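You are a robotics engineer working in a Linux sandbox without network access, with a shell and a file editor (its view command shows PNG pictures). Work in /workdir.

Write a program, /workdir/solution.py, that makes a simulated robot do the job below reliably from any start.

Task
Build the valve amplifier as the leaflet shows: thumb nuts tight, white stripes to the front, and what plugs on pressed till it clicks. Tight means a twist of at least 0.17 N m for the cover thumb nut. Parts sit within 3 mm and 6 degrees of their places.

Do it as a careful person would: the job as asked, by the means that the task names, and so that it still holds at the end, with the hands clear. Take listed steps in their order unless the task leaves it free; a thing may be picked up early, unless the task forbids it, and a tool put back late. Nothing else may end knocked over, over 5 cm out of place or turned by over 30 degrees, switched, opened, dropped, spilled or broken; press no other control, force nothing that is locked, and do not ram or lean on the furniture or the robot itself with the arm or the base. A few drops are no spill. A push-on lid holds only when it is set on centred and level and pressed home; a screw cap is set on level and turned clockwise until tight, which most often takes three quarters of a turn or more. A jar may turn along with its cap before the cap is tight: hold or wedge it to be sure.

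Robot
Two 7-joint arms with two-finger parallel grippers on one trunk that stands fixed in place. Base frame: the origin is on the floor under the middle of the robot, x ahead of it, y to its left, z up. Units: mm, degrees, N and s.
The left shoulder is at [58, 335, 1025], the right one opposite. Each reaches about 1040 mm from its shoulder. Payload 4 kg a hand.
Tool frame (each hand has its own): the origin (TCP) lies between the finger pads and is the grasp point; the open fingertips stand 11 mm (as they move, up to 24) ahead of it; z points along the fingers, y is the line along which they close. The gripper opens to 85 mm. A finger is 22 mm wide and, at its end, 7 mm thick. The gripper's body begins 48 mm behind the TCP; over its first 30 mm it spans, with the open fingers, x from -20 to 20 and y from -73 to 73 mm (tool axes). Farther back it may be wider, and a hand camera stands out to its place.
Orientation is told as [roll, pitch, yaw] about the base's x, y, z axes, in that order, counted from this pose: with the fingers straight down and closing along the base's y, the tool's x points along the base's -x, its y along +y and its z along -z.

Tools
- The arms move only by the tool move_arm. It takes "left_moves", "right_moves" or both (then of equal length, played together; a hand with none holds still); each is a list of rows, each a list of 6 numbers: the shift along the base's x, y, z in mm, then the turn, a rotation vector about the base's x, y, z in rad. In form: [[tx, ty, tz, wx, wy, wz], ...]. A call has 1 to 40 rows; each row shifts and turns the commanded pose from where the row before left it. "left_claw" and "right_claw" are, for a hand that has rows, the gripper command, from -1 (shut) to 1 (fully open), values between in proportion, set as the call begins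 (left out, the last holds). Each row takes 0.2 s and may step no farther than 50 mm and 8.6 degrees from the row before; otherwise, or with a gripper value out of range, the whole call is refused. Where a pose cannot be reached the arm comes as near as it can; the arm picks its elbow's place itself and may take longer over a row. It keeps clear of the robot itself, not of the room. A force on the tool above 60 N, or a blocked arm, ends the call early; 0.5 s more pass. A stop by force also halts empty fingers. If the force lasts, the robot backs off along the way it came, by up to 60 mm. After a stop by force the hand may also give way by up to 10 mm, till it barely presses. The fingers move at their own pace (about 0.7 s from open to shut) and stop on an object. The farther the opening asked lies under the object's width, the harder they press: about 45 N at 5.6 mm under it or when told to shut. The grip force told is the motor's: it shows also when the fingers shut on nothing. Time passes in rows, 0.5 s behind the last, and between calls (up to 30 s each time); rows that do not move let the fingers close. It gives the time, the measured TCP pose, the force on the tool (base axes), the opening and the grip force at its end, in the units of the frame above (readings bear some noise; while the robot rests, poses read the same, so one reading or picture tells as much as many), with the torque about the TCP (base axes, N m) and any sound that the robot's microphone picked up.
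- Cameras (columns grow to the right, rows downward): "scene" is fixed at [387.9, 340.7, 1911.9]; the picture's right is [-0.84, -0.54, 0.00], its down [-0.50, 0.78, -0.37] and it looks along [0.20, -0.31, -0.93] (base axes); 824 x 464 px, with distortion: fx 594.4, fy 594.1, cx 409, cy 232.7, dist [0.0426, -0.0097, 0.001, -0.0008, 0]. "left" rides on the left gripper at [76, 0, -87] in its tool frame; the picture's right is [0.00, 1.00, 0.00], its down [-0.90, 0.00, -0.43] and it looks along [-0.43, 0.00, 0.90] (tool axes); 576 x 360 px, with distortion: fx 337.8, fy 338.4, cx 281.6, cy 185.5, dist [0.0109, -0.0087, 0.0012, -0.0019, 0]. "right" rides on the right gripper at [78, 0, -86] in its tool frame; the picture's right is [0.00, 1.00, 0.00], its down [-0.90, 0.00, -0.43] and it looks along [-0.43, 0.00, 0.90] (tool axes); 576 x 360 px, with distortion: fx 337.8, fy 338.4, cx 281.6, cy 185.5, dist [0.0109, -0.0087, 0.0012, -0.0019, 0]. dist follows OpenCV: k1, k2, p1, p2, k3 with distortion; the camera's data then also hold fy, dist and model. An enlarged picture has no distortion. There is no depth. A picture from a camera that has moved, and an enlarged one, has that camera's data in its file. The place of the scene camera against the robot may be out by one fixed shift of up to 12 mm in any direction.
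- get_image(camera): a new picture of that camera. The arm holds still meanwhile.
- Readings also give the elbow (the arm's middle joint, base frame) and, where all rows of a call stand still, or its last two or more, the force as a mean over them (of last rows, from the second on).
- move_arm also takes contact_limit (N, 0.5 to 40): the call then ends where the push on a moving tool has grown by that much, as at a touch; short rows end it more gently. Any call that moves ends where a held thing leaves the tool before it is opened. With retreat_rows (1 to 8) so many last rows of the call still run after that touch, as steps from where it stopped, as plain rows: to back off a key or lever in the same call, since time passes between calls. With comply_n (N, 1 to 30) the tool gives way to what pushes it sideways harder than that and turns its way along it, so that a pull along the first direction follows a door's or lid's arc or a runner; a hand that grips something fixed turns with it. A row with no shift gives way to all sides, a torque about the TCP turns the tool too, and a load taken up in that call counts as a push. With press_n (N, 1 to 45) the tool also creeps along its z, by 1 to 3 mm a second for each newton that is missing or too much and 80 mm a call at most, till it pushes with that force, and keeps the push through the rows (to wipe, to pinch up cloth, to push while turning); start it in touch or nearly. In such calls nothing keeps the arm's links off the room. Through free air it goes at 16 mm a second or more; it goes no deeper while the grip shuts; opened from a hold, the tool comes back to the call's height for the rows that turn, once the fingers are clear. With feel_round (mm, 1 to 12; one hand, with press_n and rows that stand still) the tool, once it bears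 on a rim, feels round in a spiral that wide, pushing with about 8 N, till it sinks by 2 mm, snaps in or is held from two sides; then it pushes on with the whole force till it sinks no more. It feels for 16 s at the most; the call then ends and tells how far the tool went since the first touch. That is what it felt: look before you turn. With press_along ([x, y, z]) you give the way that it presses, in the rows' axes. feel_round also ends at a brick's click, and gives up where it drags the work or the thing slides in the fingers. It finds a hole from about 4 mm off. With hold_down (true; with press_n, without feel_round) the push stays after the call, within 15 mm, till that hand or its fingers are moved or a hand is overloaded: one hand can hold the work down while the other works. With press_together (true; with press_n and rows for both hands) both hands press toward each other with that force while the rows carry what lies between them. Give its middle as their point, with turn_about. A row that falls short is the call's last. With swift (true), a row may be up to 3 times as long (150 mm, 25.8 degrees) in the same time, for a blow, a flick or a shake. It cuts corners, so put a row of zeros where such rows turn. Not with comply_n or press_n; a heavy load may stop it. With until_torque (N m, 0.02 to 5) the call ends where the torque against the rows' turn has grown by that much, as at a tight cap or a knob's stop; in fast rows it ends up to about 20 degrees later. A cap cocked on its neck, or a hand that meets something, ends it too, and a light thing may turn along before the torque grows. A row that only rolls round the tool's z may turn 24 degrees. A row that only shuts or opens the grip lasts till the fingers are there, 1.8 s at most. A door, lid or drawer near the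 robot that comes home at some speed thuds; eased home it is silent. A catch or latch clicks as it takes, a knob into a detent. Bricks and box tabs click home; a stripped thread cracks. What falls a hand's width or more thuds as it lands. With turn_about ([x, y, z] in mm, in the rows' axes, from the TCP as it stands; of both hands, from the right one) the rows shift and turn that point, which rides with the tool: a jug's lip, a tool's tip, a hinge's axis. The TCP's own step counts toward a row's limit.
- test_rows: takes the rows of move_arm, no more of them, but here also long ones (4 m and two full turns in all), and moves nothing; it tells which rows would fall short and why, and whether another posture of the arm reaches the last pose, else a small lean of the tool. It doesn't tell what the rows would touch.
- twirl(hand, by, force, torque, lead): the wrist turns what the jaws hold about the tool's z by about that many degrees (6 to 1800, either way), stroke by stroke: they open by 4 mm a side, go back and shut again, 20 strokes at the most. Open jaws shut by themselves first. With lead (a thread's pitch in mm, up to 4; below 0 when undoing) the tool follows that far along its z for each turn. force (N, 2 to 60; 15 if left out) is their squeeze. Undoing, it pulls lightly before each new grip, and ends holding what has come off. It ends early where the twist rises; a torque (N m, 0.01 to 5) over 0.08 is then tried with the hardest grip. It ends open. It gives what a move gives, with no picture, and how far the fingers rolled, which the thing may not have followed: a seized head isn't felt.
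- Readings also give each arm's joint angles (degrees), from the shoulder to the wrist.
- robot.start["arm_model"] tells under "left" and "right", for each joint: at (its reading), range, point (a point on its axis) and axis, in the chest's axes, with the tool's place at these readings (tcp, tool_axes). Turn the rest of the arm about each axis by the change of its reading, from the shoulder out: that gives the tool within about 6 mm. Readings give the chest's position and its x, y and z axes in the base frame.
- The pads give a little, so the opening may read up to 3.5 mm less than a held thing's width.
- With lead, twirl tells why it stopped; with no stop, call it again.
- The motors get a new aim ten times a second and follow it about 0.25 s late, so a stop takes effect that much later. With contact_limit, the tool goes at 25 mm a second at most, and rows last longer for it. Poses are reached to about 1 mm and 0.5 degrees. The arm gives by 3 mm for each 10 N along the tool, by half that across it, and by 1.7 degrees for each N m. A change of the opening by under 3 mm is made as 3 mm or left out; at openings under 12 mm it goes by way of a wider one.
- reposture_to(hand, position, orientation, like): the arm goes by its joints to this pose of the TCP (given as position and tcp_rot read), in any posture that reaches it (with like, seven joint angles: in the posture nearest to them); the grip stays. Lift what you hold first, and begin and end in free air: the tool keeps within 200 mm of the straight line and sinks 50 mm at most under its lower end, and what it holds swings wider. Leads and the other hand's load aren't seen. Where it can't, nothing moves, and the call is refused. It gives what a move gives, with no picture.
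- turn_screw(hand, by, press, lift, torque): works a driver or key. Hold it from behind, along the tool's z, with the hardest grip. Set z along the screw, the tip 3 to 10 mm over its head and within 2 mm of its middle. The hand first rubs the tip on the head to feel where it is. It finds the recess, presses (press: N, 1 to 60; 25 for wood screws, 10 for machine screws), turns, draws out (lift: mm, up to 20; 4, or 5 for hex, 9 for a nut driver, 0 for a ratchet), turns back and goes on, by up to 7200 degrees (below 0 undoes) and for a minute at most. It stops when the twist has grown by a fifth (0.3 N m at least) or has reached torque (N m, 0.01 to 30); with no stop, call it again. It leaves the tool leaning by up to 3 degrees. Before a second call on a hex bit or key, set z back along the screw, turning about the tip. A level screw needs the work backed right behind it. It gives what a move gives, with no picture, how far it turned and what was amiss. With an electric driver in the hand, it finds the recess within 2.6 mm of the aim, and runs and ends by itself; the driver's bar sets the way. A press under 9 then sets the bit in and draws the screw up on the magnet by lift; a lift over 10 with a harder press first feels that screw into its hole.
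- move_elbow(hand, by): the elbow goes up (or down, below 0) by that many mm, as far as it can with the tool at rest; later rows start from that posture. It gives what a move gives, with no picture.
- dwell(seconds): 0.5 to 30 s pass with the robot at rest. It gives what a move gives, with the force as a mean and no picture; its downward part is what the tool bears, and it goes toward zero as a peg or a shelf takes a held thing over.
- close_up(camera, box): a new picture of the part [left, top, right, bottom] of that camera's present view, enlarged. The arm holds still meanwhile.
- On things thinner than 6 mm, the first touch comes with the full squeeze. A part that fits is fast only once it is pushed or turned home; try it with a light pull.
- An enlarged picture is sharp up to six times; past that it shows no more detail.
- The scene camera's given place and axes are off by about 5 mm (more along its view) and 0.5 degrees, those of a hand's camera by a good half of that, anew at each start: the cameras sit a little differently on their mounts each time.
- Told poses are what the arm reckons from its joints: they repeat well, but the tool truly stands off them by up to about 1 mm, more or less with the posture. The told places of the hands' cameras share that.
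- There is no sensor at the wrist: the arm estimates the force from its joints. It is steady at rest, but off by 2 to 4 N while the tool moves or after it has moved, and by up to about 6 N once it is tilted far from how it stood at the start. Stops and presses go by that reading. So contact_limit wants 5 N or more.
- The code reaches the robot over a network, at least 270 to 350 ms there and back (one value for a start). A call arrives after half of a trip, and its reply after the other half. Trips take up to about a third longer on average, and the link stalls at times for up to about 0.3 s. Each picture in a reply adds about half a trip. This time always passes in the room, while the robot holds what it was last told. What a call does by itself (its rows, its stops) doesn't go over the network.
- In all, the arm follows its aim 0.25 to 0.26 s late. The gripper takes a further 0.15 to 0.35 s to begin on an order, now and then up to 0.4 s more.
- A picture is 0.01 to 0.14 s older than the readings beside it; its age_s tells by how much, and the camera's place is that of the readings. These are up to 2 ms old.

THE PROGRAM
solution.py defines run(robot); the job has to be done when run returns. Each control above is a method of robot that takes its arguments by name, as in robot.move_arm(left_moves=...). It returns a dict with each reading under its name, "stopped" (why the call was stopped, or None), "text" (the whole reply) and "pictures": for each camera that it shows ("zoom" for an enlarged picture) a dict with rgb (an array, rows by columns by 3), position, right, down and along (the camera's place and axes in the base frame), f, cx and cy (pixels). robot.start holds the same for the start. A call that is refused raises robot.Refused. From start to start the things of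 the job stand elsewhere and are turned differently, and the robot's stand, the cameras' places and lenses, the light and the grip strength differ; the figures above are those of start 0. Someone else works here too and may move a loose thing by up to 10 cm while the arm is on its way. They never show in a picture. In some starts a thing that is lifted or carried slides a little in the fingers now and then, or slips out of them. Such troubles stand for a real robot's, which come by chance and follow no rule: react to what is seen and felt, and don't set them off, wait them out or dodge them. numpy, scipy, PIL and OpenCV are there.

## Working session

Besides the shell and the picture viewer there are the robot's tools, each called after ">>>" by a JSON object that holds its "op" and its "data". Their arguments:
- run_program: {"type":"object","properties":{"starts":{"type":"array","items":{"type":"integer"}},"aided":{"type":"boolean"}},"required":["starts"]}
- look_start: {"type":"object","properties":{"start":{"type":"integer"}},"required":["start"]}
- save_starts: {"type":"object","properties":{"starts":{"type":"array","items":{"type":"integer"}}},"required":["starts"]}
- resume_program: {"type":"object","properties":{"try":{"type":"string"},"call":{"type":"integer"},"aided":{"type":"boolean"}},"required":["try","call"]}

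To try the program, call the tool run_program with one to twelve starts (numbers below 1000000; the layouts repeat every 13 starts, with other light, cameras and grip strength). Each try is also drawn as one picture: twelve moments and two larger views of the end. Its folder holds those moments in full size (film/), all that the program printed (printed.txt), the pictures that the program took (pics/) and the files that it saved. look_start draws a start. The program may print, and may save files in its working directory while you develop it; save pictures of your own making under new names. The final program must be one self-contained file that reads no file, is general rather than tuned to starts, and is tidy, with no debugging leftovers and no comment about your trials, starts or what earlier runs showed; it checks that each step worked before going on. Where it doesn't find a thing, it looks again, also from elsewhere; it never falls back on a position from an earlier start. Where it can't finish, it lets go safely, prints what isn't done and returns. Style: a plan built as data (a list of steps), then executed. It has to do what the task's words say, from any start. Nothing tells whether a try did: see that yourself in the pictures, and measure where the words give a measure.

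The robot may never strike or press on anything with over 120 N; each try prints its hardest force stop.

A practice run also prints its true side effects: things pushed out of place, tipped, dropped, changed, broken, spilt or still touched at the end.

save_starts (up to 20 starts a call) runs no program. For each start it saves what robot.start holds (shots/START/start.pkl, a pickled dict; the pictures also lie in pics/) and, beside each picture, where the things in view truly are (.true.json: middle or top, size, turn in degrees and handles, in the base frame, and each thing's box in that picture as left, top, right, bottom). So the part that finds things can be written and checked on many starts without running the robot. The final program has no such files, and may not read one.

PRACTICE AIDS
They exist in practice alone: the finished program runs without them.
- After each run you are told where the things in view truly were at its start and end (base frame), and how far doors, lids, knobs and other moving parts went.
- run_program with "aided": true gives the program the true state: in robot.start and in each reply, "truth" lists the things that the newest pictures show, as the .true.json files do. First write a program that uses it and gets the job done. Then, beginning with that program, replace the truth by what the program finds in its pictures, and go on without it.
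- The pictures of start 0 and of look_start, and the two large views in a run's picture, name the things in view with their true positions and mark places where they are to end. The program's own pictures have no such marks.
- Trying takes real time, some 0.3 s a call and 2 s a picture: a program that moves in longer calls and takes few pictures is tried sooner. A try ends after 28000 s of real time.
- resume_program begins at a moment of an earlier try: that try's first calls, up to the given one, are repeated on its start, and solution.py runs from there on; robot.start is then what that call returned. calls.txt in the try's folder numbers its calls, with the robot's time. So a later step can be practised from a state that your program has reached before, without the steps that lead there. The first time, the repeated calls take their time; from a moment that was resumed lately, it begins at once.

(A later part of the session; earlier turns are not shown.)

```bash
cd /workdir; ls -la; wc -l src/*.py xlib.py dev.py
```

```text
total 164
drwxr-xr-x 10 agent agent  4096 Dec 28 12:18 .
drwxr-xr-x 22 root  root   4096 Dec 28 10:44 ..
drwxr-xr-x  2 agent agent  4096 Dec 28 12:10 __pycache__
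-rw-r--r--  1 agent agent  2346 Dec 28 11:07 ba.py
-rwxr-xr-x  1 agent agent   190 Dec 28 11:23 build.sh
-rw-r--r--  1 agent agent  1208 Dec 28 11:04 cview.py
drwxr-xr-x  2 agent agent  4096 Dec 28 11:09 data
-rw-r--r--  1 agent agent  1396 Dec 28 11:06 dev.py
-rw-r--r--  1 agent agent  2533 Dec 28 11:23 e1.py
-rw-r--r--  1 agent agent  1793 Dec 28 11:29 e2.py
-rw-r--r--  1 agent agent  2800 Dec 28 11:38 e3.py
-rw-r--r--  1 agent agent  5186 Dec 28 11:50 e4.py
-rw-r--r--  1 agent agent   848 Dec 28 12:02 e5.py
-rw-r--r--  1 agent agent  1336 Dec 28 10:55 gview.py
-rw-r--r--  1 agent agent  2229 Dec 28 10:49 lib0.py
-rw-r--r--  1 agent agent   592 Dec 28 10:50 mont.py
drwxr-xr-x  2 agent agent  4096 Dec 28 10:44 pics
drwxr-xr-x 18 agent agent  4096 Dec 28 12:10 runs
drwxr-xr-x 15 agent agent  4096 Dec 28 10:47 shots
-rw-r--r--  1 agent agent 36494 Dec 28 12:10 solution.py
drwxr-xr-x  2 agent agent  4096 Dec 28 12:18 src
drwxr-xr-x  3 agent agent  4096 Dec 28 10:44 start0
-rw-r--r--  1 agent agent  1983 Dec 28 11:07 t1.py
-rw-r--r--  1 agent agent  3344 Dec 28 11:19 t2.py
-rw-r--r--  1 agent agent  1310 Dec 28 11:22 t3.py
-rw-r--r--  1 agent agent  1173 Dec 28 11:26 t4.py
-rw-r--r--  1 agent agent   338 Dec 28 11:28 t5.py
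-rw-r--r--  1 agent agent  1387 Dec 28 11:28 t6.py
-rw-r--r--  1 agent agent   675 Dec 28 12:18 t7.py
drwxr-xr-x  2 agent agent  4096 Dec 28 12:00 view
-rw-r--r--  1 agent agent  2943 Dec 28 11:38 xlib.py
   75 src/10_geom.py
  197 src/20_shape.py
   81 src/30_parts.py
  156 src/40_view.py
   98 src/50_arm.py
   73 src/52_room.py
   89 src/55_hand.py
   49 xlib.py
   27 dev.py
  845 total
```

```bash
cd /workdir; cat src/10_geom.py src/20_shape.py src/30_parts.py
```

```text
import functools
import itertools
from dataclasses import dataclass, field

import cv2
import numpy as np
from scipy import ndimage
from scipy.spatial.transform import Rotation

# ---------------------------------------------------------------------------
# Poses: 4 x 4 matrices, in mm and degrees
# ---------------------------------------------------------------------------

X, Y, Z = np.eye(3)


def unit(v):
    v = np.asarray(v, float)
    return v / np.maximum(np.linalg.norm(v, axis=-1, keepdims=True), 1e-12)


def pose(rotation=None, position=(0, 0, 0)):
    T = np.eye(4)
    if rotation is not None:
        T[:3, :3] = rotation
    T[:3, 3] = position
    return T


def shift(*offset):
    return pose(None, offset[0] if len(offset) == 1 else offset)


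def turn(axis, degrees, about=(0, 0, 0)):
    R = cv2.Rodrigues(unit(axis) * np.radians(degrees))[0]
    return pose(R, about - R @ about)


def twist(step, about):
    """The motion of a shift step[:3] and a rotation vector step[3:] about a point."""
    R = cv2.Rodrigues(np.asarray(step[3:], float))[0]
    return pose(R, about - R @ about + step[:3])


def inverse(T):
    return pose(T[:3, :3].T, -T[:3, :3].T @ T[:3, 3])


def apply(T, points):
    return np.asarray(points, float) @ T[:3, :3].T + T[:3, 3]


def rotvec(R):
    return Rotation.from_matrix(R).as_rotvec()


def angle_between(A, B):
    return np.degrees(np.linalg.norm(rotvec(A[:3, :3] @ B[:3, :3].T)))


def distance(A, B):
    return np.linalg.norm(A[:3, 3] - B[:3, 3])


def wrap(degrees, period=360):
    return (degrees + period / 2) % period - period / 2


def heading(v):
    return np.degrees(np.arctan2(v[1], v[0]))


def lean(T):
    """How far the z axis of a pose is off the upright."""
    return np.degrees(np.arccos(np.clip(T[2, 2], -1, 1)))


# ---------------------------------------------------------------------------
# Shapes: turned profiles, boxes and painted marks
# ---------------------------------------------------------------------------

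# Each material's colour in an evenly exposed picture.
COLOURS = {
    "mat": (168, 142, 102), "table": (180, 100, 68), "plate": (232, 218, 150), "wall": (150, 135, 80),
    "cheek": (120, 72, 48), "china": (250, 246, 235), "china side": (205, 195, 175), "hole": (25, 22, 18),
    "groove": (70, 62, 52), "mark": (215, 65, 60), "iron": (58, 56, 54), "winding": (175, 75, 25),
    "steel": (190, 185, 170), "green top": (78, 118, 98), "green": (36, 66, 54), "brass": (205, 165, 60),
    "brass side": (150, 105, 35), "orange": (230, 125, 50), "black": (36, 33, 30), "stripe": (225, 222, 212),
    "blue": (35, 70, 170), "lid": (215, 212, 205), "red": (170, 35, 30), "brown": (78, 38, 22),
    "glass": (90, 80, 65), "mirror": (90, 95, 102), "wood top": (225, 190, 125), "wood": (165, 125, 70),
    "finger": (45, 44, 44),
}
MATERIAL = {name: index for index, name in enumerate(COLOURS)}
PALETTE = np.array(list(COLOURS.values()), float)
SHINY = np.array([name in ("steel", "mirror", "glass", "finger", "lid") for name in COLOURS])


class Shape:
    """A solid in its own frame, which can be traced by rays and gives its edges.

    lathes: ((x, y), profile); a profile is r, z, material, r, z, ... and runs upward on the outside.
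    boxes: (low corner, high corner, side material, top material).
    marks: thin boxes of paint, as (low corner, high corner, material).
    """

    def __init__(self, lathes=(), boxes=(), marks=()):
        self.lathes, self.boxes, self.marks = list(lathes), list(boxes), list(marks)
        bands = [(*centre, *profile[i:i + 2], *profile[i + 3:i + 5], MATERIAL[profile[i + 2]])
                 for centre, profile in self.lathes for i in range(0, len(profile) - 2, 3)]
        self.bands = np.array(bands, float).reshape(-1, 7)
        blocks = self.boxes + [(low, high, paint, paint) for low, high, paint in self.marks]
        self.blocks = np.array([(*low, *high, MATERIAL[side], MATERIAL[top])
                                for low, high, side, top in blocks], float).reshape(-1, 8)
        x, y, r0, z0, r1, z1, _ = self.bands.T
        r = np.maximum(r0, r1)
        self.low = np.vstack([np.c_[x - r, y - r, np.minimum(z0, z1)], self.blocks[:, :3]]).min(0)
        self.high = np.vstack([np.c_[x + r, y + r, np.maximum(z0, z1)], self.blocks[:, 3:6]]).max(0)
        self.middle = (self.low + self.high) / 2
        self.radius = np.linalg.norm(self.high - self.low) / 2
        self.drums = self._drums()

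    def _drums(self):
        """Upright cylinders (x, y, r, bottom, top) that enclose the turned parts."""
        drums = []
        for x, y, r0, z0, r1, z1, _ in self.bands:
            if z1 > z0:
                r = max(r0, r1)
                if drums and drums[-1][:2] == [x, y] and abs(drums[-1][2] - r) < 1.5 and drums[-1][4] >= z0:
                    drums[-1][2], drums[-1][4] = max(drums[-1][2], r), z1
                else:
                    drums.append([x, y, r, z0, z1])
        return np.array(drums, float).reshape(-1, 5)

    def gap(self, points):
        """The distance from each point to the solid, below zero inside it."""
        p = points[:, None, :]
        x, y, r, bottom, top = self.drums.T
        outside = np.stack([np.hypot(p[..., 0] - x, p[..., 1] - y) - r,
                            np.maximum(bottom - p[..., 2], p[..., 2] - top)], -1)
        boxes = self.blocks[:len(self.boxes)]
        gaps = [np.linalg.norm(np.maximum(d, 0), axis=-1) + np.minimum(d.max(-1), 0)
                for d in (outside, np.maximum(boxes[:, :3] - p, p - boxes[:, 3:6]))]
        return np.hstack(gaps).min(1)

    @functools.lru_cache(maxsize=None)
    def skin(self, spacing):
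        """Points spread over the surface, with their normals, materials and areas."""
        points, normals, materials, areas = [], [], [], []

        def spread(length, least=1):
            count = max(least, int(round(length / spacing)))
            return (np.arange(count) + 0.5) / count

        for x, y, r0, z0, r1, z1, material in self.bands:
            length = np.hypot(r1 - r0, z1 - z0)
            steps = spread(length)
            for ring, s in enumerate(steps):
                r = r0 + s * (r1 - r0)
                a = 2 * np.pi * spread(2 * np.pi * r, 4) + 2.4 * ring
                points.append(np.c_[x + r * np.cos(a), y + r * np.sin(a), z0 + s * (z1 - z0) + 0 * a])
                normals.append(np.c_[(z1 - z0) * np.cos(a), (z1 - z0) * np.sin(a), r0 - r1 + 0 * a] / length)
                materials.append(np.full(len(a), material))
                areas.append(np.full(len(a), 2 * np.pi * r * length / len(a) / len(steps)))
        for block, axis, end in itertools.product(self.blocks[:len(self.boxes)], range(3), (0, 1)):
            size = block[3:6] - block[:3]
            grid = np.array(list(itertools.product(*(spread(size[k]) if k != axis else [end] for k in range(3)))))
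            points.append(block[:3] + size * grid)
            normals.append(np.tile(np.eye(3)[axis] * (2 * end - 1), (len(grid), 1)))
            materials.append(np.full(len(grid), block[7] if (axis, end) == (2, 1) else block[6]))
            areas.append(np.full(len(grid), size.prod() / size[axis] / len(grid)))
        return np.vstack(points), np.vstack(normals), np.concatenate(materials).astype(int), np.concatenate(areas)

    @functools.lru_cache(maxsize=None)
    def hull(self, spacing):
        """Points on the surface and along its edges, to test for collisions."""
        points = np.vstack([self.skin(spacing)[0], self.edges(self.middle, spacing)[0]])
        points = points[self.gap(points) > -1]
        return points[np.unique(np.round(points / (0.6 * spacing)), axis=0, return_index=True)[1]]

    def trace(self, eye, rays):
        """The distance along each ray to the surface (inf for a miss), and the material there."""
        d = np.where(np.abs(rays) < 1e-9, 1e-9, rays)[:, None, :]
        depths, materials = [], []
        with np.errstate(all="ignore"):
            if len(self.bands):
                x, y, r0, z0, r1, z1, material = self.bands.T
                ox, oy, dx, dy, dz = eye[0] - x, eye[1] - y, d[..., 0], d[..., 1], d[..., 2]
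                flat = z1 == z0
                slope = (r1 - r0) / np.where(flat, 1, z1 - z0)
                r_eye = r0 + slope * (eye[2] - z0)
                a = dx * dx + dy * dy - (slope * dz) ** 2
                b = ox * dx + oy * dy - r_eye * slope * dz
                root = np.sqrt(b * b - a * (ox * ox + oy * oy - r_eye ** 2))
                t = (-b - np.sign(z1 - z0) * root) / a
                z = eye[2] + t * dz
                on_cone = (z - z0) * (z - z1) <= 0
                t_flat = (z0 - eye[2]) / dz
                r = np.hypot(ox + t_flat * dx, oy + t_flat * dy)
                t = np.where(flat, t_flat, t)
                hit = np.where(flat, (r - r0) * (r - r1) <= 0, on_cone) & (t > 0)
                depths.append(np.where(hit, t, np.inf))
                materials.append(np.broadcast_to(material, t.shape))
            if len(self.blocks):
                t0, t1 = (self.blocks[:, :3] - eye) / d, (self.blocks[:, 3:6] - eye) / d
                enter = np.minimum(t0, t1)
                t = enter.max(-1)
                depths.append(np.where((t <= np.maximum(t0, t1).min(-1)) & (t > 0), t, np.inf))
                materials.append(np.where(enter[..., 2] == t, self.blocks[:, 7], self.blocks[:, 6]))
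        depths, materials = np.hstack(depths), np.hstack(materials)
        first = np.arange(len(rays)), depths.argmin(1)
        return depths[first], materials[first].astype(int)

    def edges(self, eye, spacing):
        """Points on the creases and on the outline as seen from the eye, with their tangents."""
        points, tangents = [], []

        def along(length):
            count = max(1, int(round(length / spacing)))
            return (np.arange(count) + 0.5) / count

        for x, y, r in {(x, y, (r, z)) for x, y, r0, z0, r1, z1, _ in self.bands
                        for r, z in ((r0, z0), (r1, z1)) if r > 0}:
            r, z = r
            a = 2 * np.pi * along(max(2 * np.pi * r, 12 * spacing))
            points.append(np.c_[x + r * np.cos(a), y + r * np.sin(a), z + 0 * a])
            tangents.append(np.c_[-np.sin(a), np.cos(a), 0 * a])
        for x, y, r0, z0, r1, z1, _ in self.bands:
            if z1 - z0 < 1.5:
                continue
            s = along(np.hypot(r1 - r0, z1 - z0))
            r, z, slope = r0 + s * (r1 - r0), z0 + s * (z1 - z0), (r1 - r0) / (z1 - z0)
            cosine = (r0 + slope * (eye[2] - z0)) / max(np.hypot(eye[0] - x, eye[1] - y), 1e-6)
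            if abs(cosine) < 1:
                for a in np.arctan2(eye[1] - y, eye[0] - x) + np.array([-1, 1]) * np.arccos(cosine):
                    points.append(np.c_[x + r * np.cos(a), y + r * np.sin(a), z])
                    tangents.append(np.tile(unit([slope * np.cos(a), slope * np.sin(a), 1]), (len(s), 1)))
        for block in self.blocks:
            low, size = block[:3], block[3:6] - block[:3]
            for axis, corner in itertools.product(range(3), itertools.product((0, 1), repeat=2)):
                across = np.insert(np.array(corner, float), axis, 0)
                if size[axis] > 1 and not np.any((size < 1) & (across == 1)):
                    direction = np.eye(3)[axis]
                    points.append(low + size * (across + np.outer(along(size[axis]), direction)))
                    tangents.append(np.tile(direction, (len(points[-1]), 1)))
        return np.vstack(points), np.vstack(tangents)


@dataclass(eq=False)
class Body:
    """A shape at a pose in the base frame."""
    shape: Shape
    pose: np.ndarray

    @property
    def middle(self):
        return apply(self.pose, self.shape.middle)

    def gap(self, points):
        return self.shape.gap(apply(inverse(self.pose), points))


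def trace(bodies, eye, rays):
    """For each ray: the distance to the first body met, its material and its number (-1 for none)."""
    depth, material, owner = np.full(len(rays), np.inf), np.full(len(rays), -1), np.full(len(rays), -1)
    for number, body in enumerate(bodies):
        to_middle = body.middle - eye
        near = np.flatnonzero(to_middle @ to_middle - (rays @ to_middle) ** 2 < body.shape.radius ** 2)
        if len(near):
            t, m = body.shape.trace(apply(inverse(body.pose), eye), rays[near] @ body.pose[:3, :3])
            closer = t < depth[near]
            depth[near[closer]], material[near[closer]], owner[near[closer]] = t[closer], m[closer], number
    return depth, material, owner


# ---------------------------------------------------------------------------
# The kit. Each part has its origin in the face that it sits on, z up and its stripe toward -y.
# The chassis has its origin in the middle of its plate, and its front toward -y.
# ---------------------------------------------------------------------------

PLATE_HEIGHT = 50.0
MAT_THICKNESS = 11.0
SOCKET_HEIGHT = 12.0
RING_HEIGHT = 15.0
STUD_TOP = 61.0

FILTER_SOCKETS = [(-52, 62), (52, 62)]
RECTIFIER_SOCKETS = [(0, -12)]
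POWER_SOCKETS = [(-122, -12), (-61, -12), (61, -12), (122, -12)]
DRIVER_SOCKETS = [(-122, -74), (122, -74)]
SOCKETS = FILTER_SOCKETS + RECTIFIER_SOCKETS + POWER_SOCKETS + DRIVER_SOCKETS
STUDS = [(-118, 62), (118, 62)]
FUSE_HOLDER = (0, 62)
SHAFTS = [(-58, -72), (0, -72), (58, -72)]

CHASSIS = Shape(
    lathes=[(c, (16.5, 0, "china side", 16.5, 12, "china", 10.3, 12, "groove", 0, 12)) for c in SOCKETS]
    + [(FUSE_HOLDER, (8.6, 0, "black", 8.6, 22.5, "iron", 4.7, 22.5, "hole", 0, 22.5))]
    + [(c, (3, 43.5, "steel", 3, 60, "steel", 2, STUD_TOP, "steel", 0, STUD_TOP)) for c in STUDS]
    + [(c, (5.7, 0, "steel", 5.7, 2, "steel", 2.9, 2, "steel", 2.9, 15.5, "steel", 2, 16.5, "steel", 0, 16.5))
       for c in SHAFTS],
    boxes=[((-149.7, -104.7, -PLATE_HEIGHT), (149.7, 104.7, 0), "wall", "plate"),
           ((149.7, -106, -PLATE_HEIGHT), (162, 106, 0.3), "cheek", "cheek"),
           ((-162, -106, -PLATE_HEIGHT), (-149.7, 106, 0.3), "cheek", "cheek")]
    + [((x - 22.5, y - 22.5, 0), (x + 22.5, y + 22.5, 43.5), "iron", "iron") for x, y in STUDS],
    marks=[((x - 1, y - 15.7, 12), (x + 1, y - 11.7, 12.05), "mark") for x, y in SOCKETS])

SPIGOT = (0, -12, "black", 4, -12, "black", 4, -9.5, "glass", 9.5, -9.5, "glass", 9.5, 0)


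def valve(paint, radius, height):
    dome = [(radius, height - 13), (0.84 * radius, height - 6.5), (0.5 * radius, height - 2), (0.1 * radius, height)]
    profile = (*SPIGOT, paint, 15.3, 0, paint, 15.3, 20, "glass", min(radius, 14), 20, "glass", radius, 30, "glass",
               *dome[0], "mirror", *dome[1], "mirror", *dome[2], "mirror", *dome[3], "mirror", 0, height)
    return Shape([((0, 0), profile)], marks=[((-2, -15.4, 1), (2, -15.3, 19.5), "stripe")])


RECTIFIER, POWER_VALVE, DRIVER = valve("black", 18, 91), valve("brown", 14, 77), valve("red", 13, 57)
CAPACITOR = Shape([((0, 0), (*SPIGOT, "black", 15.3, 0, "black", 15.3, 20, "blue", 14.9, 20.2, "blue", 14.9, 57,
                             "blue", 13.3, 59, "blue", 12, 59, "lid", 0, 59))],
                  marks=[((-2, -15.4, 1), (2, -15.3, 55), "stripe")])
COVER = Shape([((0, 0), (4.5, 49.05, "hole", 0, 49.05))], [((-28.1, -28.1, 0), (28.1, 28.1, 49), "green", "green top")])
NUT = Shape([((0, 0), (0, 0, "hole", 3.3, 0, "brass", 7, 0, "brass side", 7, 5, "brass", 12, 5, "brass side", 12, 14,
                       "brass", 3.3, 14, "hole", 0, 14))])
FUSE = Shape([((0, 0), (0, -20, "steel", 3.2, -20, "steel", 3.2, 0, "orange", 9, 0, "orange", 9, 13,
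                        "orange", 8, 14, "orange", 0, 14))])
KNOB = Shape([((0, 0), (0, 0, "hole", 4, 0, "black", 13, 0, "black", 13, 17.8, "black", 12, 18.8, "iron", 0, 18.8))],
             marks=[((-1.1, -13.1, 1.2), (1.1, -13, 17.8), "stripe"), ((-1.1, -12, 18.8), (1.1, -1.5, 18.85), "stripe")])
RING = Shape([((0, 0), (18, 0, "wood", 18, RING_HEIGHT, "wood top", 11, RING_HEIGHT, "wood", 11, 0))])
FUSE_STAND = Shape([((0, 0), (12, 0, "wood", 12, 22, "wood top", 4.5, 22, "hole", 0, 22))])


def fingertip(width):
    """How far the fingertips stand ahead of the TCP at this opening."""
    return np.sqrt(57.15 ** 2 - (width / 2 - 5.7) ** 2) - 32.6


@functools.lru_cache(maxsize=None)
def gripper(width):
    """The hand and its wrist in the tool frame, at an opening in whole mm."""
    half, tip, shut = width / 2, fingertip(width), 1 - width / 85
    knuckle = np.array([half + 7, tip - 45])
    corner = np.array([half + 25, tip - 51])
    links = [((12.7, -77.6), knuckle, 19.5, 5), (knuckle, corner, 13.5, 2),
             (corner, (62 - 4 * shut, 26 * shut - 90), 13.5, 4), ((62 - 4 * shut, 26 * shut - 90), (40, -85), 8, 2)]
    side = [((-11, half, tip - 38), (11, half + 7, tip)), ((-7.5, half + 7, tip - 45), (7.5, half + 13, tip - 6))]
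    for start, end, depth, count in links:
        side += [((-depth, y - 6, z - 6), (depth, y + 6, z + 6)) for y, z in np.linspace(start, end, count + 1)]
    boxes = side + [((low[0], -high[1], low[2]), (high[0], -low[1], high[2])) for low, high in side]
    boxes += [((-15, -20, -62), (15, 20, -49)), ((-15, -33, -74), (15, 33, -62)), ((-20, -43, -100), (20, 43, -74)),
              ((-53, -17, -121), (-28, 17, -83)), ((67, -13, -116), (99, 13, -83)), ((38, -6, -126), (70, 6, -103)),
              ((30, -49, -170), (79, 49, -136))]
    barrel = (0, -370, "finger", 62, -370, "finger", 62, -255, "finger", 38, -255, "finger", 38, -98, "finger", 0, -98)
    return Shape([((0, 0), barrel)], [(low, high, "finger", "finger") for low, high in boxes])
```

```bash
cd /workdir; cat src/40_view.py src/50_arm.py src/52_room.py src/55_hand.py
```

```text
# ---------------------------------------------------------------------------
# Pictures, and fitting a shape to its edges in them
# ---------------------------------------------------------------------------

class View:
    """A picture without distortion, and the pose of its camera (x right, y down, z ahead)."""

    def __init__(self, picture, correction=np.eye(4)):
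        u, _, vt = np.linalg.svd(np.c_[picture["right"], picture["down"], picture["along"]])
        self.told = pose(u @ vt, picture["position"])
        self.pose = self.told @ correction
        self.f, self.centre = picture["f"], np.array([picture["cx"], picture["cy"]])
        self.rgb = cv2.GaussianBlur(np.asarray(picture["rgb"], np.float32), (0, 0), 0.7)
        self.size = np.array(self.rgb.shape[1::-1])

    @property
    def eye(self):
        return self.pose[:3, 3]

    def project(self, points):
        p = (np.asarray(points, float) - self.eye) @ self.pose[:3, :3]
        return p[..., :2] / np.maximum(p[..., 2:], 1e-3) * self.f + self.centre

    def rays(self, pixels):
        p = (np.asarray(pixels, float) - self.centre) / self.f
        return unit(np.concatenate([p, np.ones_like(p[..., :1])], -1) @ self.pose[:3, :3].T)

    def grain(self, points):
        """The size of a pixel in mm at these points."""
        return (np.asarray(points, float) - self.eye) @ self.pose[:3, 2] / self.f

    def shows(self, pixels, margin=2):
        return np.all((pixels >= margin) & (pixels <= self.size - 1 - margin), axis=-1)

    def sample(self, pixels, image=None):
        image = self.rgb if image is None else image
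        flat = np.asarray(pixels, np.float32).reshape(-1, 2)
        padded = np.resize(flat, (-(-len(flat) // 1024), 1024, 2))
        values = cv2.remap(image, padded, None, cv2.INTER_LINEAR, borderMode=cv2.BORDER_REPLICATE)
        return values.reshape(-1, *image.shape[2:])[:len(flat)].reshape(*pixels.shape[:-1], *image.shape[2:])


class Outline:
    """The edges of a body that a view should show, with the change of colour expected across each."""

    def __init__(self, view, body, others, spacing):
        self.view = view
        local, tangents = body.shape.edges(apply(inverse(body.pose), view.eye), spacing)
        points = apply(body.pose, local)
        keep = view.shows(view.project(points), 4) & (view.grain(points) > 0)
        self.local, self.tangents = local[keep], tangents[keep]
        points, pixels, normals = self.at(body.pose)
        grain, reach = view.grain(points), np.linalg.norm(points - view.eye, axis=1)
        beside = normals * np.maximum(0.3 / grain, 1.0)[:, None]
        (d0, m0, o0), (d1, m1, o1) = (trace([body, *others], view.eye, view.rays(pixels + side * beside))
                                      for side in (-1, 1))
        slack = 2.5 + 3 * grain
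        own = ((o0 == 0) & (np.abs(d0 - reach) < slack + 2)) | ((o1 == 0) & (np.abs(d1 - reach) < slack + 2))
        hidden = ((o0 != 0) & (d0 < reach - 2)) | ((o1 != 0) & (d1 < reach - 2)) | (np.minimum(d0, d1) < reach - slack - 3)
        step = PALETTE[m1] - PALETTE[m0]
        vague = SHINY[m0] | SHINY[m1] | (m0 < 0) | (m1 < 0)
        clear = (m0 != m1) & (vague | (np.linalg.norm(step, axis=1) > 30))
        keep = own & ~hidden & clear & (m0 != MATERIAL["glass"]) & (m1 != MATERIAL["glass"])
        self.local, self.tangents = self.local[keep], self.tangents[keep]
        self.step, self.vague, self.sides = unit(step[keep]), vague[keep], np.c_[m0, m1][keep]

    def at(self, T):
        """The edge points with the body at this pose, their pixels and their normals in the picture."""
        points = apply(T, self.local)
        pixels = self.view.project(points)
        along = unit(self.view.project(points + 0.1 * self.tangents @ T[:3, :3].T) - pixels)
        return points, pixels, np.c_[-along[:, 1], along[:, 0]]

    def responses(self, T, reach):
        """How much the picture looks like each edge, at offsets (mm) across it."""
        points, pixels, normals = self.at(T)
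        grain = self.view.grain(points)
        pitch = max(np.median(grain) * 0.7, reach / 25)
        count = int(np.ceil(reach / pitch)) + 3
        offsets = np.arange(-count, count + 1) * pitch
        spots = pixels[:, None] + normals[:, None] * (offsets / grain[:, None])[..., None]
        along = np.c_[normals[:, 1], -normals[:, 0]][:, None]
        colours = sum(self.view.sample(spots + k * along) for k in (-1.5, 0, 1.5)) / 3
        change = (colours[:, 4:] - colours[:, :-4] + colours[:, 3:-1] - colours[:, 1:-3]) / 1.5
        signed = np.maximum(np.einsum("ijk,ik->ij", change, self.step), 0)
        response = np.where(self.vague[:, None], 0.7 * np.linalg.norm(change, axis=2), signed)
        return offsets[2:-2], response * self.view.shows(spots[:, 2:-2])

    def measure(self, T, reach):
        """For each edge point: the offset (mm) of the likeliest edge nearby, and its weight."""
        offsets, response = self.responses(T, reach)
        inner = response[:, 1:-1]
        peak = (inner >= response[:, :-2]) & (inner > response[:, 2:])
        merit = peak * inner / (inner + 60) * np.exp(-0.5 * (offsets[1:-1] / reach) ** 2)
        rows, best = np.arange(len(response)), merit.argmax(1) + 1
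        before, here, after = (response[rows, best + k] for k in (-1, 0, 1))
        fraction = np.clip(0.5 * (after - before) / np.maximum(2 * here - before - after, 1e-6), -0.5, 0.5)
        weight = np.clip((here - 6) / 20, 0, 1) * (merit.max(1) > 0)
        return offsets[best] + fraction * (offsets[1] - offsets[0]), weight

    def jacobian(self, T, about):
        """How each edge point moves across its edge (mm) with a shift, and a turn about a point."""
        points, pixels, normals = self.at(T)
        slant = -np.sum(normals * (pixels - self.view.centre), axis=1) / self.view.f
        across = np.c_[normals, slant] @ self.view.pose[:3, :3].T
        return np.c_[across, np.cross(points - about, across)]


@dataclass
class Fit:
    pose: np.ndarray
    support: float = 0.0  # the share of the expected edges that were seen
    count: int = 0  # how many edge points were seen
    information: np.ndarray = None  # inverse covariance of the pose, about the shape's middle


def belief(shifts, turns, axes=np.eye(3)):
    """The inverse covariance of a pose with these deviations (mm, degrees) along and about the axes."""
    frame = np.kron(np.eye(2), axes)
    return frame @ np.diag(1 / np.r_[np.broadcast_to(shifts, 3), np.radians(np.broadcast_to(turns, 3))] ** 2) @ frame.T


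def fit_edges(views, body, prior, others=(), reaches=(3, 2, 1, 0.6), spacing=2.0):
    """Moves a body till its edges lie on those of the pictures. others(view) may hide it or lie behind."""
    T, start = body.pose, body.pose
    about = body.middle
    fit = Fit(T)
    for reach in reaches:
        outlines = [Outline(view, Body(body.shape, T), others(view) if others else (), spacing) for view in views]
        outlines = [outline for outline in outlines if len(outline.local) > 3]
        if not outlines:
            return Fit(T)
        for _ in range(2):
            rows, offsets, weights, noise = [], [], [], []
            for outline in outlines:
                grain = np.median(outline.view.grain(apply(T, outline.local)))
                offset, weight = outline.measure(T, max(reach, 1.5 * grain))
                rows.append(outline.jacobian(T, about))
                offsets.append(offset)
                weights.append(weight)
                noise.append(np.full(len(offset), max(0.15, 0.5 * grain)))
            J, offsets, weights, noise = np.vstack(rows), *map(np.concatenate, (offsets, weights, noise))
            moved = T @ inverse(start)
            so_far = np.r_[apply(moved, about) - about, rotvec(moved[:3, :3])]
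            step = np.zeros(6)
            for scale in (reach, reach / 2, reach / 3, reach / 4):
                misfit = (offsets - J @ step) / np.maximum(scale, noise)
                w = weights / (1 + misfit ** 2) ** 2 / (3 * np.maximum(noise, scale / 2)) ** 2
                information = J.T @ (J * w[:, None])
                step = np.linalg.solve(information + prior, J.T @ (w * offsets) - prior @ so_far)
            T = twist(step, about) @ T
        seen = weights * (np.abs(offsets - J @ step) < 3 * noise)
        fit = Fit(T, seen.sum() / len(seen), int(seen.sum()), information)
    return fit


# ---------------------------------------------------------------------------
# The arms' kinematics
# ---------------------------------------------------------------------------

FINGERS_DOWN = np.diag([-1.0, 1.0, -1.0])


def tool_pose(position, yaw=0.0, tilt=0.0):
    """Fingers down, then tilted so that the wrist comes over to the camera's side, then turned."""
    return shift(position) @ turn(Z, yaw) @ turn(Y, -tilt) @ pose(FINGERS_DOWN)


def blend(A, B, long_way=False, step=45.0, step_angle=8.2):
    """Evenly spaced poses from A (left out) to B."""
    w = rotvec(B[:3, :3] @ A[:3, :3].T)
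    swing = np.zeros(3)
    if long_way:
        swing = -np.sign(w[2]) * 2 * np.pi * Z
    count = max(1, int(np.ceil(max(distance(A, B) / step, np.degrees(np.linalg.norm(w + swing)) / step_angle))))
    return [pose(cv2.Rodrigues(s * swing)[0] @ cv2.Rodrigues(s * w)[0] @ A[:3, :3], A[:3, 3] + s * (B[:3, 3] - A[:3, 3]))
            for s in np.arange(1, count + 1) / count]


def euler_zyz(R):
    """Both sets of z-y-z angles (degrees) of these rotations, along a new first axis."""
    a = np.stack([np.arctan2(R[..., 1, 2], R[..., 0, 2]), np.arccos(np.clip(R[..., 2, 2], -1, 1)),
                  np.arctan2(R[..., 2, 1], -R[..., 2, 0])], -1)
    return np.degrees(np.stack([a, a * [1, -1, 1] + [np.pi, 0, np.pi]]))


class Kinematics:
    """A seven-joint arm: ball shoulder, elbow, ball wrist."""

    def __init__(self, model, chest):
        self.points, self.axes = apply(chest, model["point"]), np.array(model["axis"]) @ chest[:3, :3].T
        self.tool = chest @ pose(np.transpose(model["tool_axes"]), model["tcp"])
        for i in reversed(range(7)):  # undo the joints, which leaves the arm stretched upward
            back = turn(self.axes[i], -model["at"][i], self.points[i])
            self.points[i + 1:] = apply(back, self.points[i + 1:])
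            self.axes[i + 1:] = self.axes[i + 1:] @ back[:3, :3].T
            self.tool = back @ self.tool
        self.signs = np.sign(self.axes.sum(1))
        self.limits = np.array(model["range"], float)
        self.shoulder = self.points[1]
        self.upper, self.fore, self.hand = np.diff([*self.points[[1, 3, 5], 2], self.tool[2, 3]])

    def forward(self, q):
        """The tool's pose, the Jacobian (mm and rad per rad) and the elbow at these joint angles."""
        T, points, axes = np.eye(4), np.zeros((7, 3)), np.zeros((7, 3))
        for i in range(7):
            points[i], axes[i] = apply(T, self.points[i]), T[:3, :3] @ self.axes[i]
            T = T @ turn(self.axes[i], q[i], self.points[i])
        T = T @ self.tool
        return T, np.vstack([np.cross(axes, T[:3, 3] - points).T, axes.T]), points[3]

    def ease(self, q, elbow):
        """How far (degrees) a posture is from joint stops, a straight elbow or wrist, and the table."""
        stops = np.minimum(q - self.limits[:, 0], self.limits[:, 1] - q).min(-1)
        return np.minimum.reduce([stops, q[..., 3] - 12, np.abs(q[..., 5]) - 4, (elbow[..., 2] - 1020) / 5])

    def follow(self, q, path):
        """The joint angles at the end of a path that is followed with the least motion, and the least ease."""
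        q, least = np.array(q, float), np.inf
        weights = np.r_[1, 1, 1, 300, 300, 300]
        for goal in path:
            for _ in range(6):
                T, J, elbow = self.forward(q)
                error = weights * np.r_[goal[:3, 3] - T[:3, 3], rotvec(goal[:3, :3] @ T[:3, :3].T)]
                if np.linalg.norm(error) < 1.5:
                    break
                J = J * weights[:, None]
                q += np.degrees(J.T @ np.linalg.solve(J @ J.T + 100 * np.eye(6), error))
            else:
                return q, -90.0
            least = min(least, self.ease(q, elbow))
        return q, least

    def postures(self, goals):
        """For each goal: joint angles for a range of elbow places and both wrist flips, and their ease."""
        goals = np.asarray(goals)
        to_wrist = goals[:, :3, 3] - self.hand * goals[:, :3, 2] - self.shoulder
        span = np.linalg.norm(to_wrist, axis=1)[:, None, None]
        line = unit(to_wrist)[:, None]
        side = unit(np.cross(Z, line))
        swivel = np.radians(np.arange(-84, 85, 12))[:, None]
        out = np.cross(line, side) * np.cos(swivel) + side * np.sin(swivel)
        cosine = np.clip((span ** 2 + self.upper ** 2 - self.fore ** 2) / (2 * span * self.upper), -1, 1)
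        upper = line * cosine + out * np.sqrt(1 - cosine ** 2)
        fore = unit(to_wrist[:, None] - self.upper * upper)
        hinge = np.cross(out, line)
        frame = [np.stack([np.cross(hinge, link), hinge, link], -1) for link in (upper, fore)]
        bend = np.degrees(np.arccos(np.clip(np.sum(upper * fore, -1), -1, 1)))[..., None]
        wrist = euler_zyz(frame[1].swapaxes(-1, -2) @ (goals[:, :3, :3] @ self.tool[:3, :3].T)[:, None])
        trunk = np.concatenate([euler_zyz(frame[0])[0], bend], -1)
        q = wrap(np.concatenate([np.stack([trunk, trunk]), wrist], -1) * self.signs)
        return q, self.ease(q, np.stack([self.shoulder + self.upper * upper] * 2))


# ---------------------------------------------------------------------------
# Free room: a height map of what stands on the table, and paths over it
# ---------------------------------------------------------------------------

CELL = 2.0
MAP_CORNER = np.array([300.0, -760.0])
MAP_SIZE = np.array([400, 760])
MAP_PLACES = MAP_CORNER + CELL * np.stack(np.indices(MAP_SIZE), -1)


def cells(points):
    index = np.clip(np.rint((points[..., :2] - MAP_CORNER) / CELL), 0, MAP_SIZE - 1).astype(np.intp)
    return index[..., 0], index[..., 1]


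def disc(radius):
    reach = int(radius / CELL)
    return (np.hypot(*(np.indices((2 * reach + 1,) * 2) - reach)) <= radius / CELL).astype(np.uint8)


def carried(poses, points):
    """These tool-frame points at each of the poses."""
    poses = np.asarray(poses, np.float32)
    return points.astype(np.float32) @ poses[:, :3, :3].swapaxes(1, 2) + poses[:, None, :3, 3]


class Terrain:
    def __init__(self, ground, bodies=()):
        self.ground = ground
        self.things = np.zeros(MAP_SIZE, np.float32)
        for body in bodies:
            points = apply(body.pose, body.shape.skin(1.3)[0])
            np.maximum.at(self.things, cells(points), points[:, 2].astype(np.float32))

    @functools.lru_cache(maxsize=None)
    def grown(self, margin):
        return np.maximum(cv2.dilate(self.things, disc(margin)) + 0.6 * margin, self.ground + 1)

    def depth(self, points, margin):
        """How far each point reaches into the ground, or into the margin around things."""
        return np.maximum(self.grown(margin)[cells(points)] - points[..., 2], 0)

    def arch(self, A, B, load, long_way=False):
        """Rows from A to B, which rise straight up as far as is needed to take the load over everything."""
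        line = np.array([A, *blend(A, B, long_way, step=8, step_angle=2.5)])
        need = line[:, 2, 3] + self.depth(carried(line, load) - 10 * Z, 10).max(1)
        need[1:-1] = ndimage.maximum_filter1d(need, 5)[1:-1] if need.max() > line[:, 2, 3].max() else need[1:-1]
        line[:, 2, 3] = upper_hull(need)
        rise = [*blend(A, line[0], step=35), line[0]] if distance(A, line[0]) > 1 else []
        fall = [line[-1], *blend(line[-1], B, step=35)] if distance(B, line[-1]) > 1 else [B]
        return rise + thin_out(line)[:-1] + [line[-1]] * (len(fall) > 1) + fall


def upper_hull(heights):
    """The lowest curve over these heights that has no dip."""
    index = np.arange(len(heights))
    corners = [0]
    while corners[-1] < index[-1]:
        last = corners[-1]
        corners.append(last + 1 + int(np.argmax((heights[last + 1:] - heights[last]) / (index[last + 1:] - last))))
    return np.interp(index, corners, heights[corners])


def thin_out(line):
    """As few rows as follow this dense line of poses."""
    dense = [line[0]] + [T for A, B in zip(line, line[1:]) for T in blend(A, B, step=8, step_angle=1.4)]
    rows, last = [], dense[0]
    for here, after in zip(dense[1:], dense[2:]):
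        if distance(last, after) > 47 or angle_between(last, after) > 8.4:
            rows.append(last := here)
    return rows + [dense[-1]]


# ---------------------------------------------------------------------------
# One hand: its readings, its moves and its camera
# ---------------------------------------------------------------------------

class Trouble(Exception):
    """A step did not go as it should; it may be tried again."""


class Link:
    """The robot, with its newest readings."""

    def __init__(self, robot):
        self.robot, self.readings = robot, dict(robot.start)

    def call(self, name, **arguments):
        try:
            reply = getattr(self.robot, name)(**arguments)
        except self.robot.Refused as refusal:
            raise Trouble(f"{name} was refused: {refusal}") from refusal
        self.readings.update(reply)
        return reply

    def close_up(self, camera, lens, points, correction):
        """An enlarged picture that holds these points. lens is the camera's whole view from where it is now."""
        pixels = lens.project(points)
        middle = (pixels.min(0) + pixels.max(0)) / 2
        half = lens.size / 2 * np.clip((np.ptp(pixels, axis=0) / lens.size).max(), 1 / 6, 1)
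        middle = np.clip(middle, half, lens.size - half)
        box = np.round(np.r_[middle - half, middle + half]).astype(int).tolist()
        return View(self.call("close_up", camera=camera, box=box)["pictures"]["zoom"], correction)


class Hand:
    def __init__(self, link, name):
        self.link, self.name = link, name
        start = link.robot.start
        self.side = 1 if name == "left" else -1
        self.arm = Kinematics(start["arm_model"][name], pose(np.transpose(start["chest axes"]), start["chest position"]))
        self.lens = View(link.call("get_image", camera=name)["pictures"][name])
        self.told_mount = inverse(self.pose) @ self.lens.told
        self.aim = self.pose
        self.correction = np.eye(4)  # from the camera's told pose to its true one

    def reading(self, what):
        return np.array(self.link.readings[f"{self.name}_{what}"], float)

    @property
    def pose(self):
        R = Rotation.from_euler("xyz", self.reading("tcp_rot"), degrees=True).as_matrix()
        return pose(R @ FINGERS_DOWN, self.reading("position"))

    @property
    def width(self):
        return float(self.reading("width"))

    @property
    def mount(self):
        return self.told_mount @ self.correction

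    def body(self):
        return Body(gripper(int(round(np.clip(self.width, 0, 85)))), self.pose)

    def follow(self, path, width=None, **options):
        """Moves through these poses, one a row; the fingers set out for the width as it begins."""
        if width is not None:
            options[f"{self.name}_claw"] = float(np.clip(width / 42.5 - 1, -1, 1))
        for first in range(0, len(path), 40):
            poses = [self.aim, *path[first:first + 40]]
            rows = [np.r_[B[:3, 3] - A[:3, 3], rotvec(B[:3, :3] @ A[:3, :3].T)].tolist()
                    for A, B in zip(poses, poses[1:])]
            reply = self.link.call("move_arm", **{f"{self.name}_moves": rows}, **options)
            self.aim = self.pose if reply["stopped"] or "press_n" in options else poses[-1]
            if reply["stopped"]:
                break
        return reply

    def move(self, *goals, step=45.0, **options):
        """Moves in straight lines through the goals."""
        path = [T for A, B in zip((self.aim, *goals), goals) for T in blend(A, B, step=step)]
        return self.follow(path, **options)

    def grip(self, width):
        return self.follow([self.aim], width=width)

    def picture(self, points):
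        self.lens.pose = self.pose @ self.mount
        return self.link.close_up(self.name, self.lens, points, self.correction)
```

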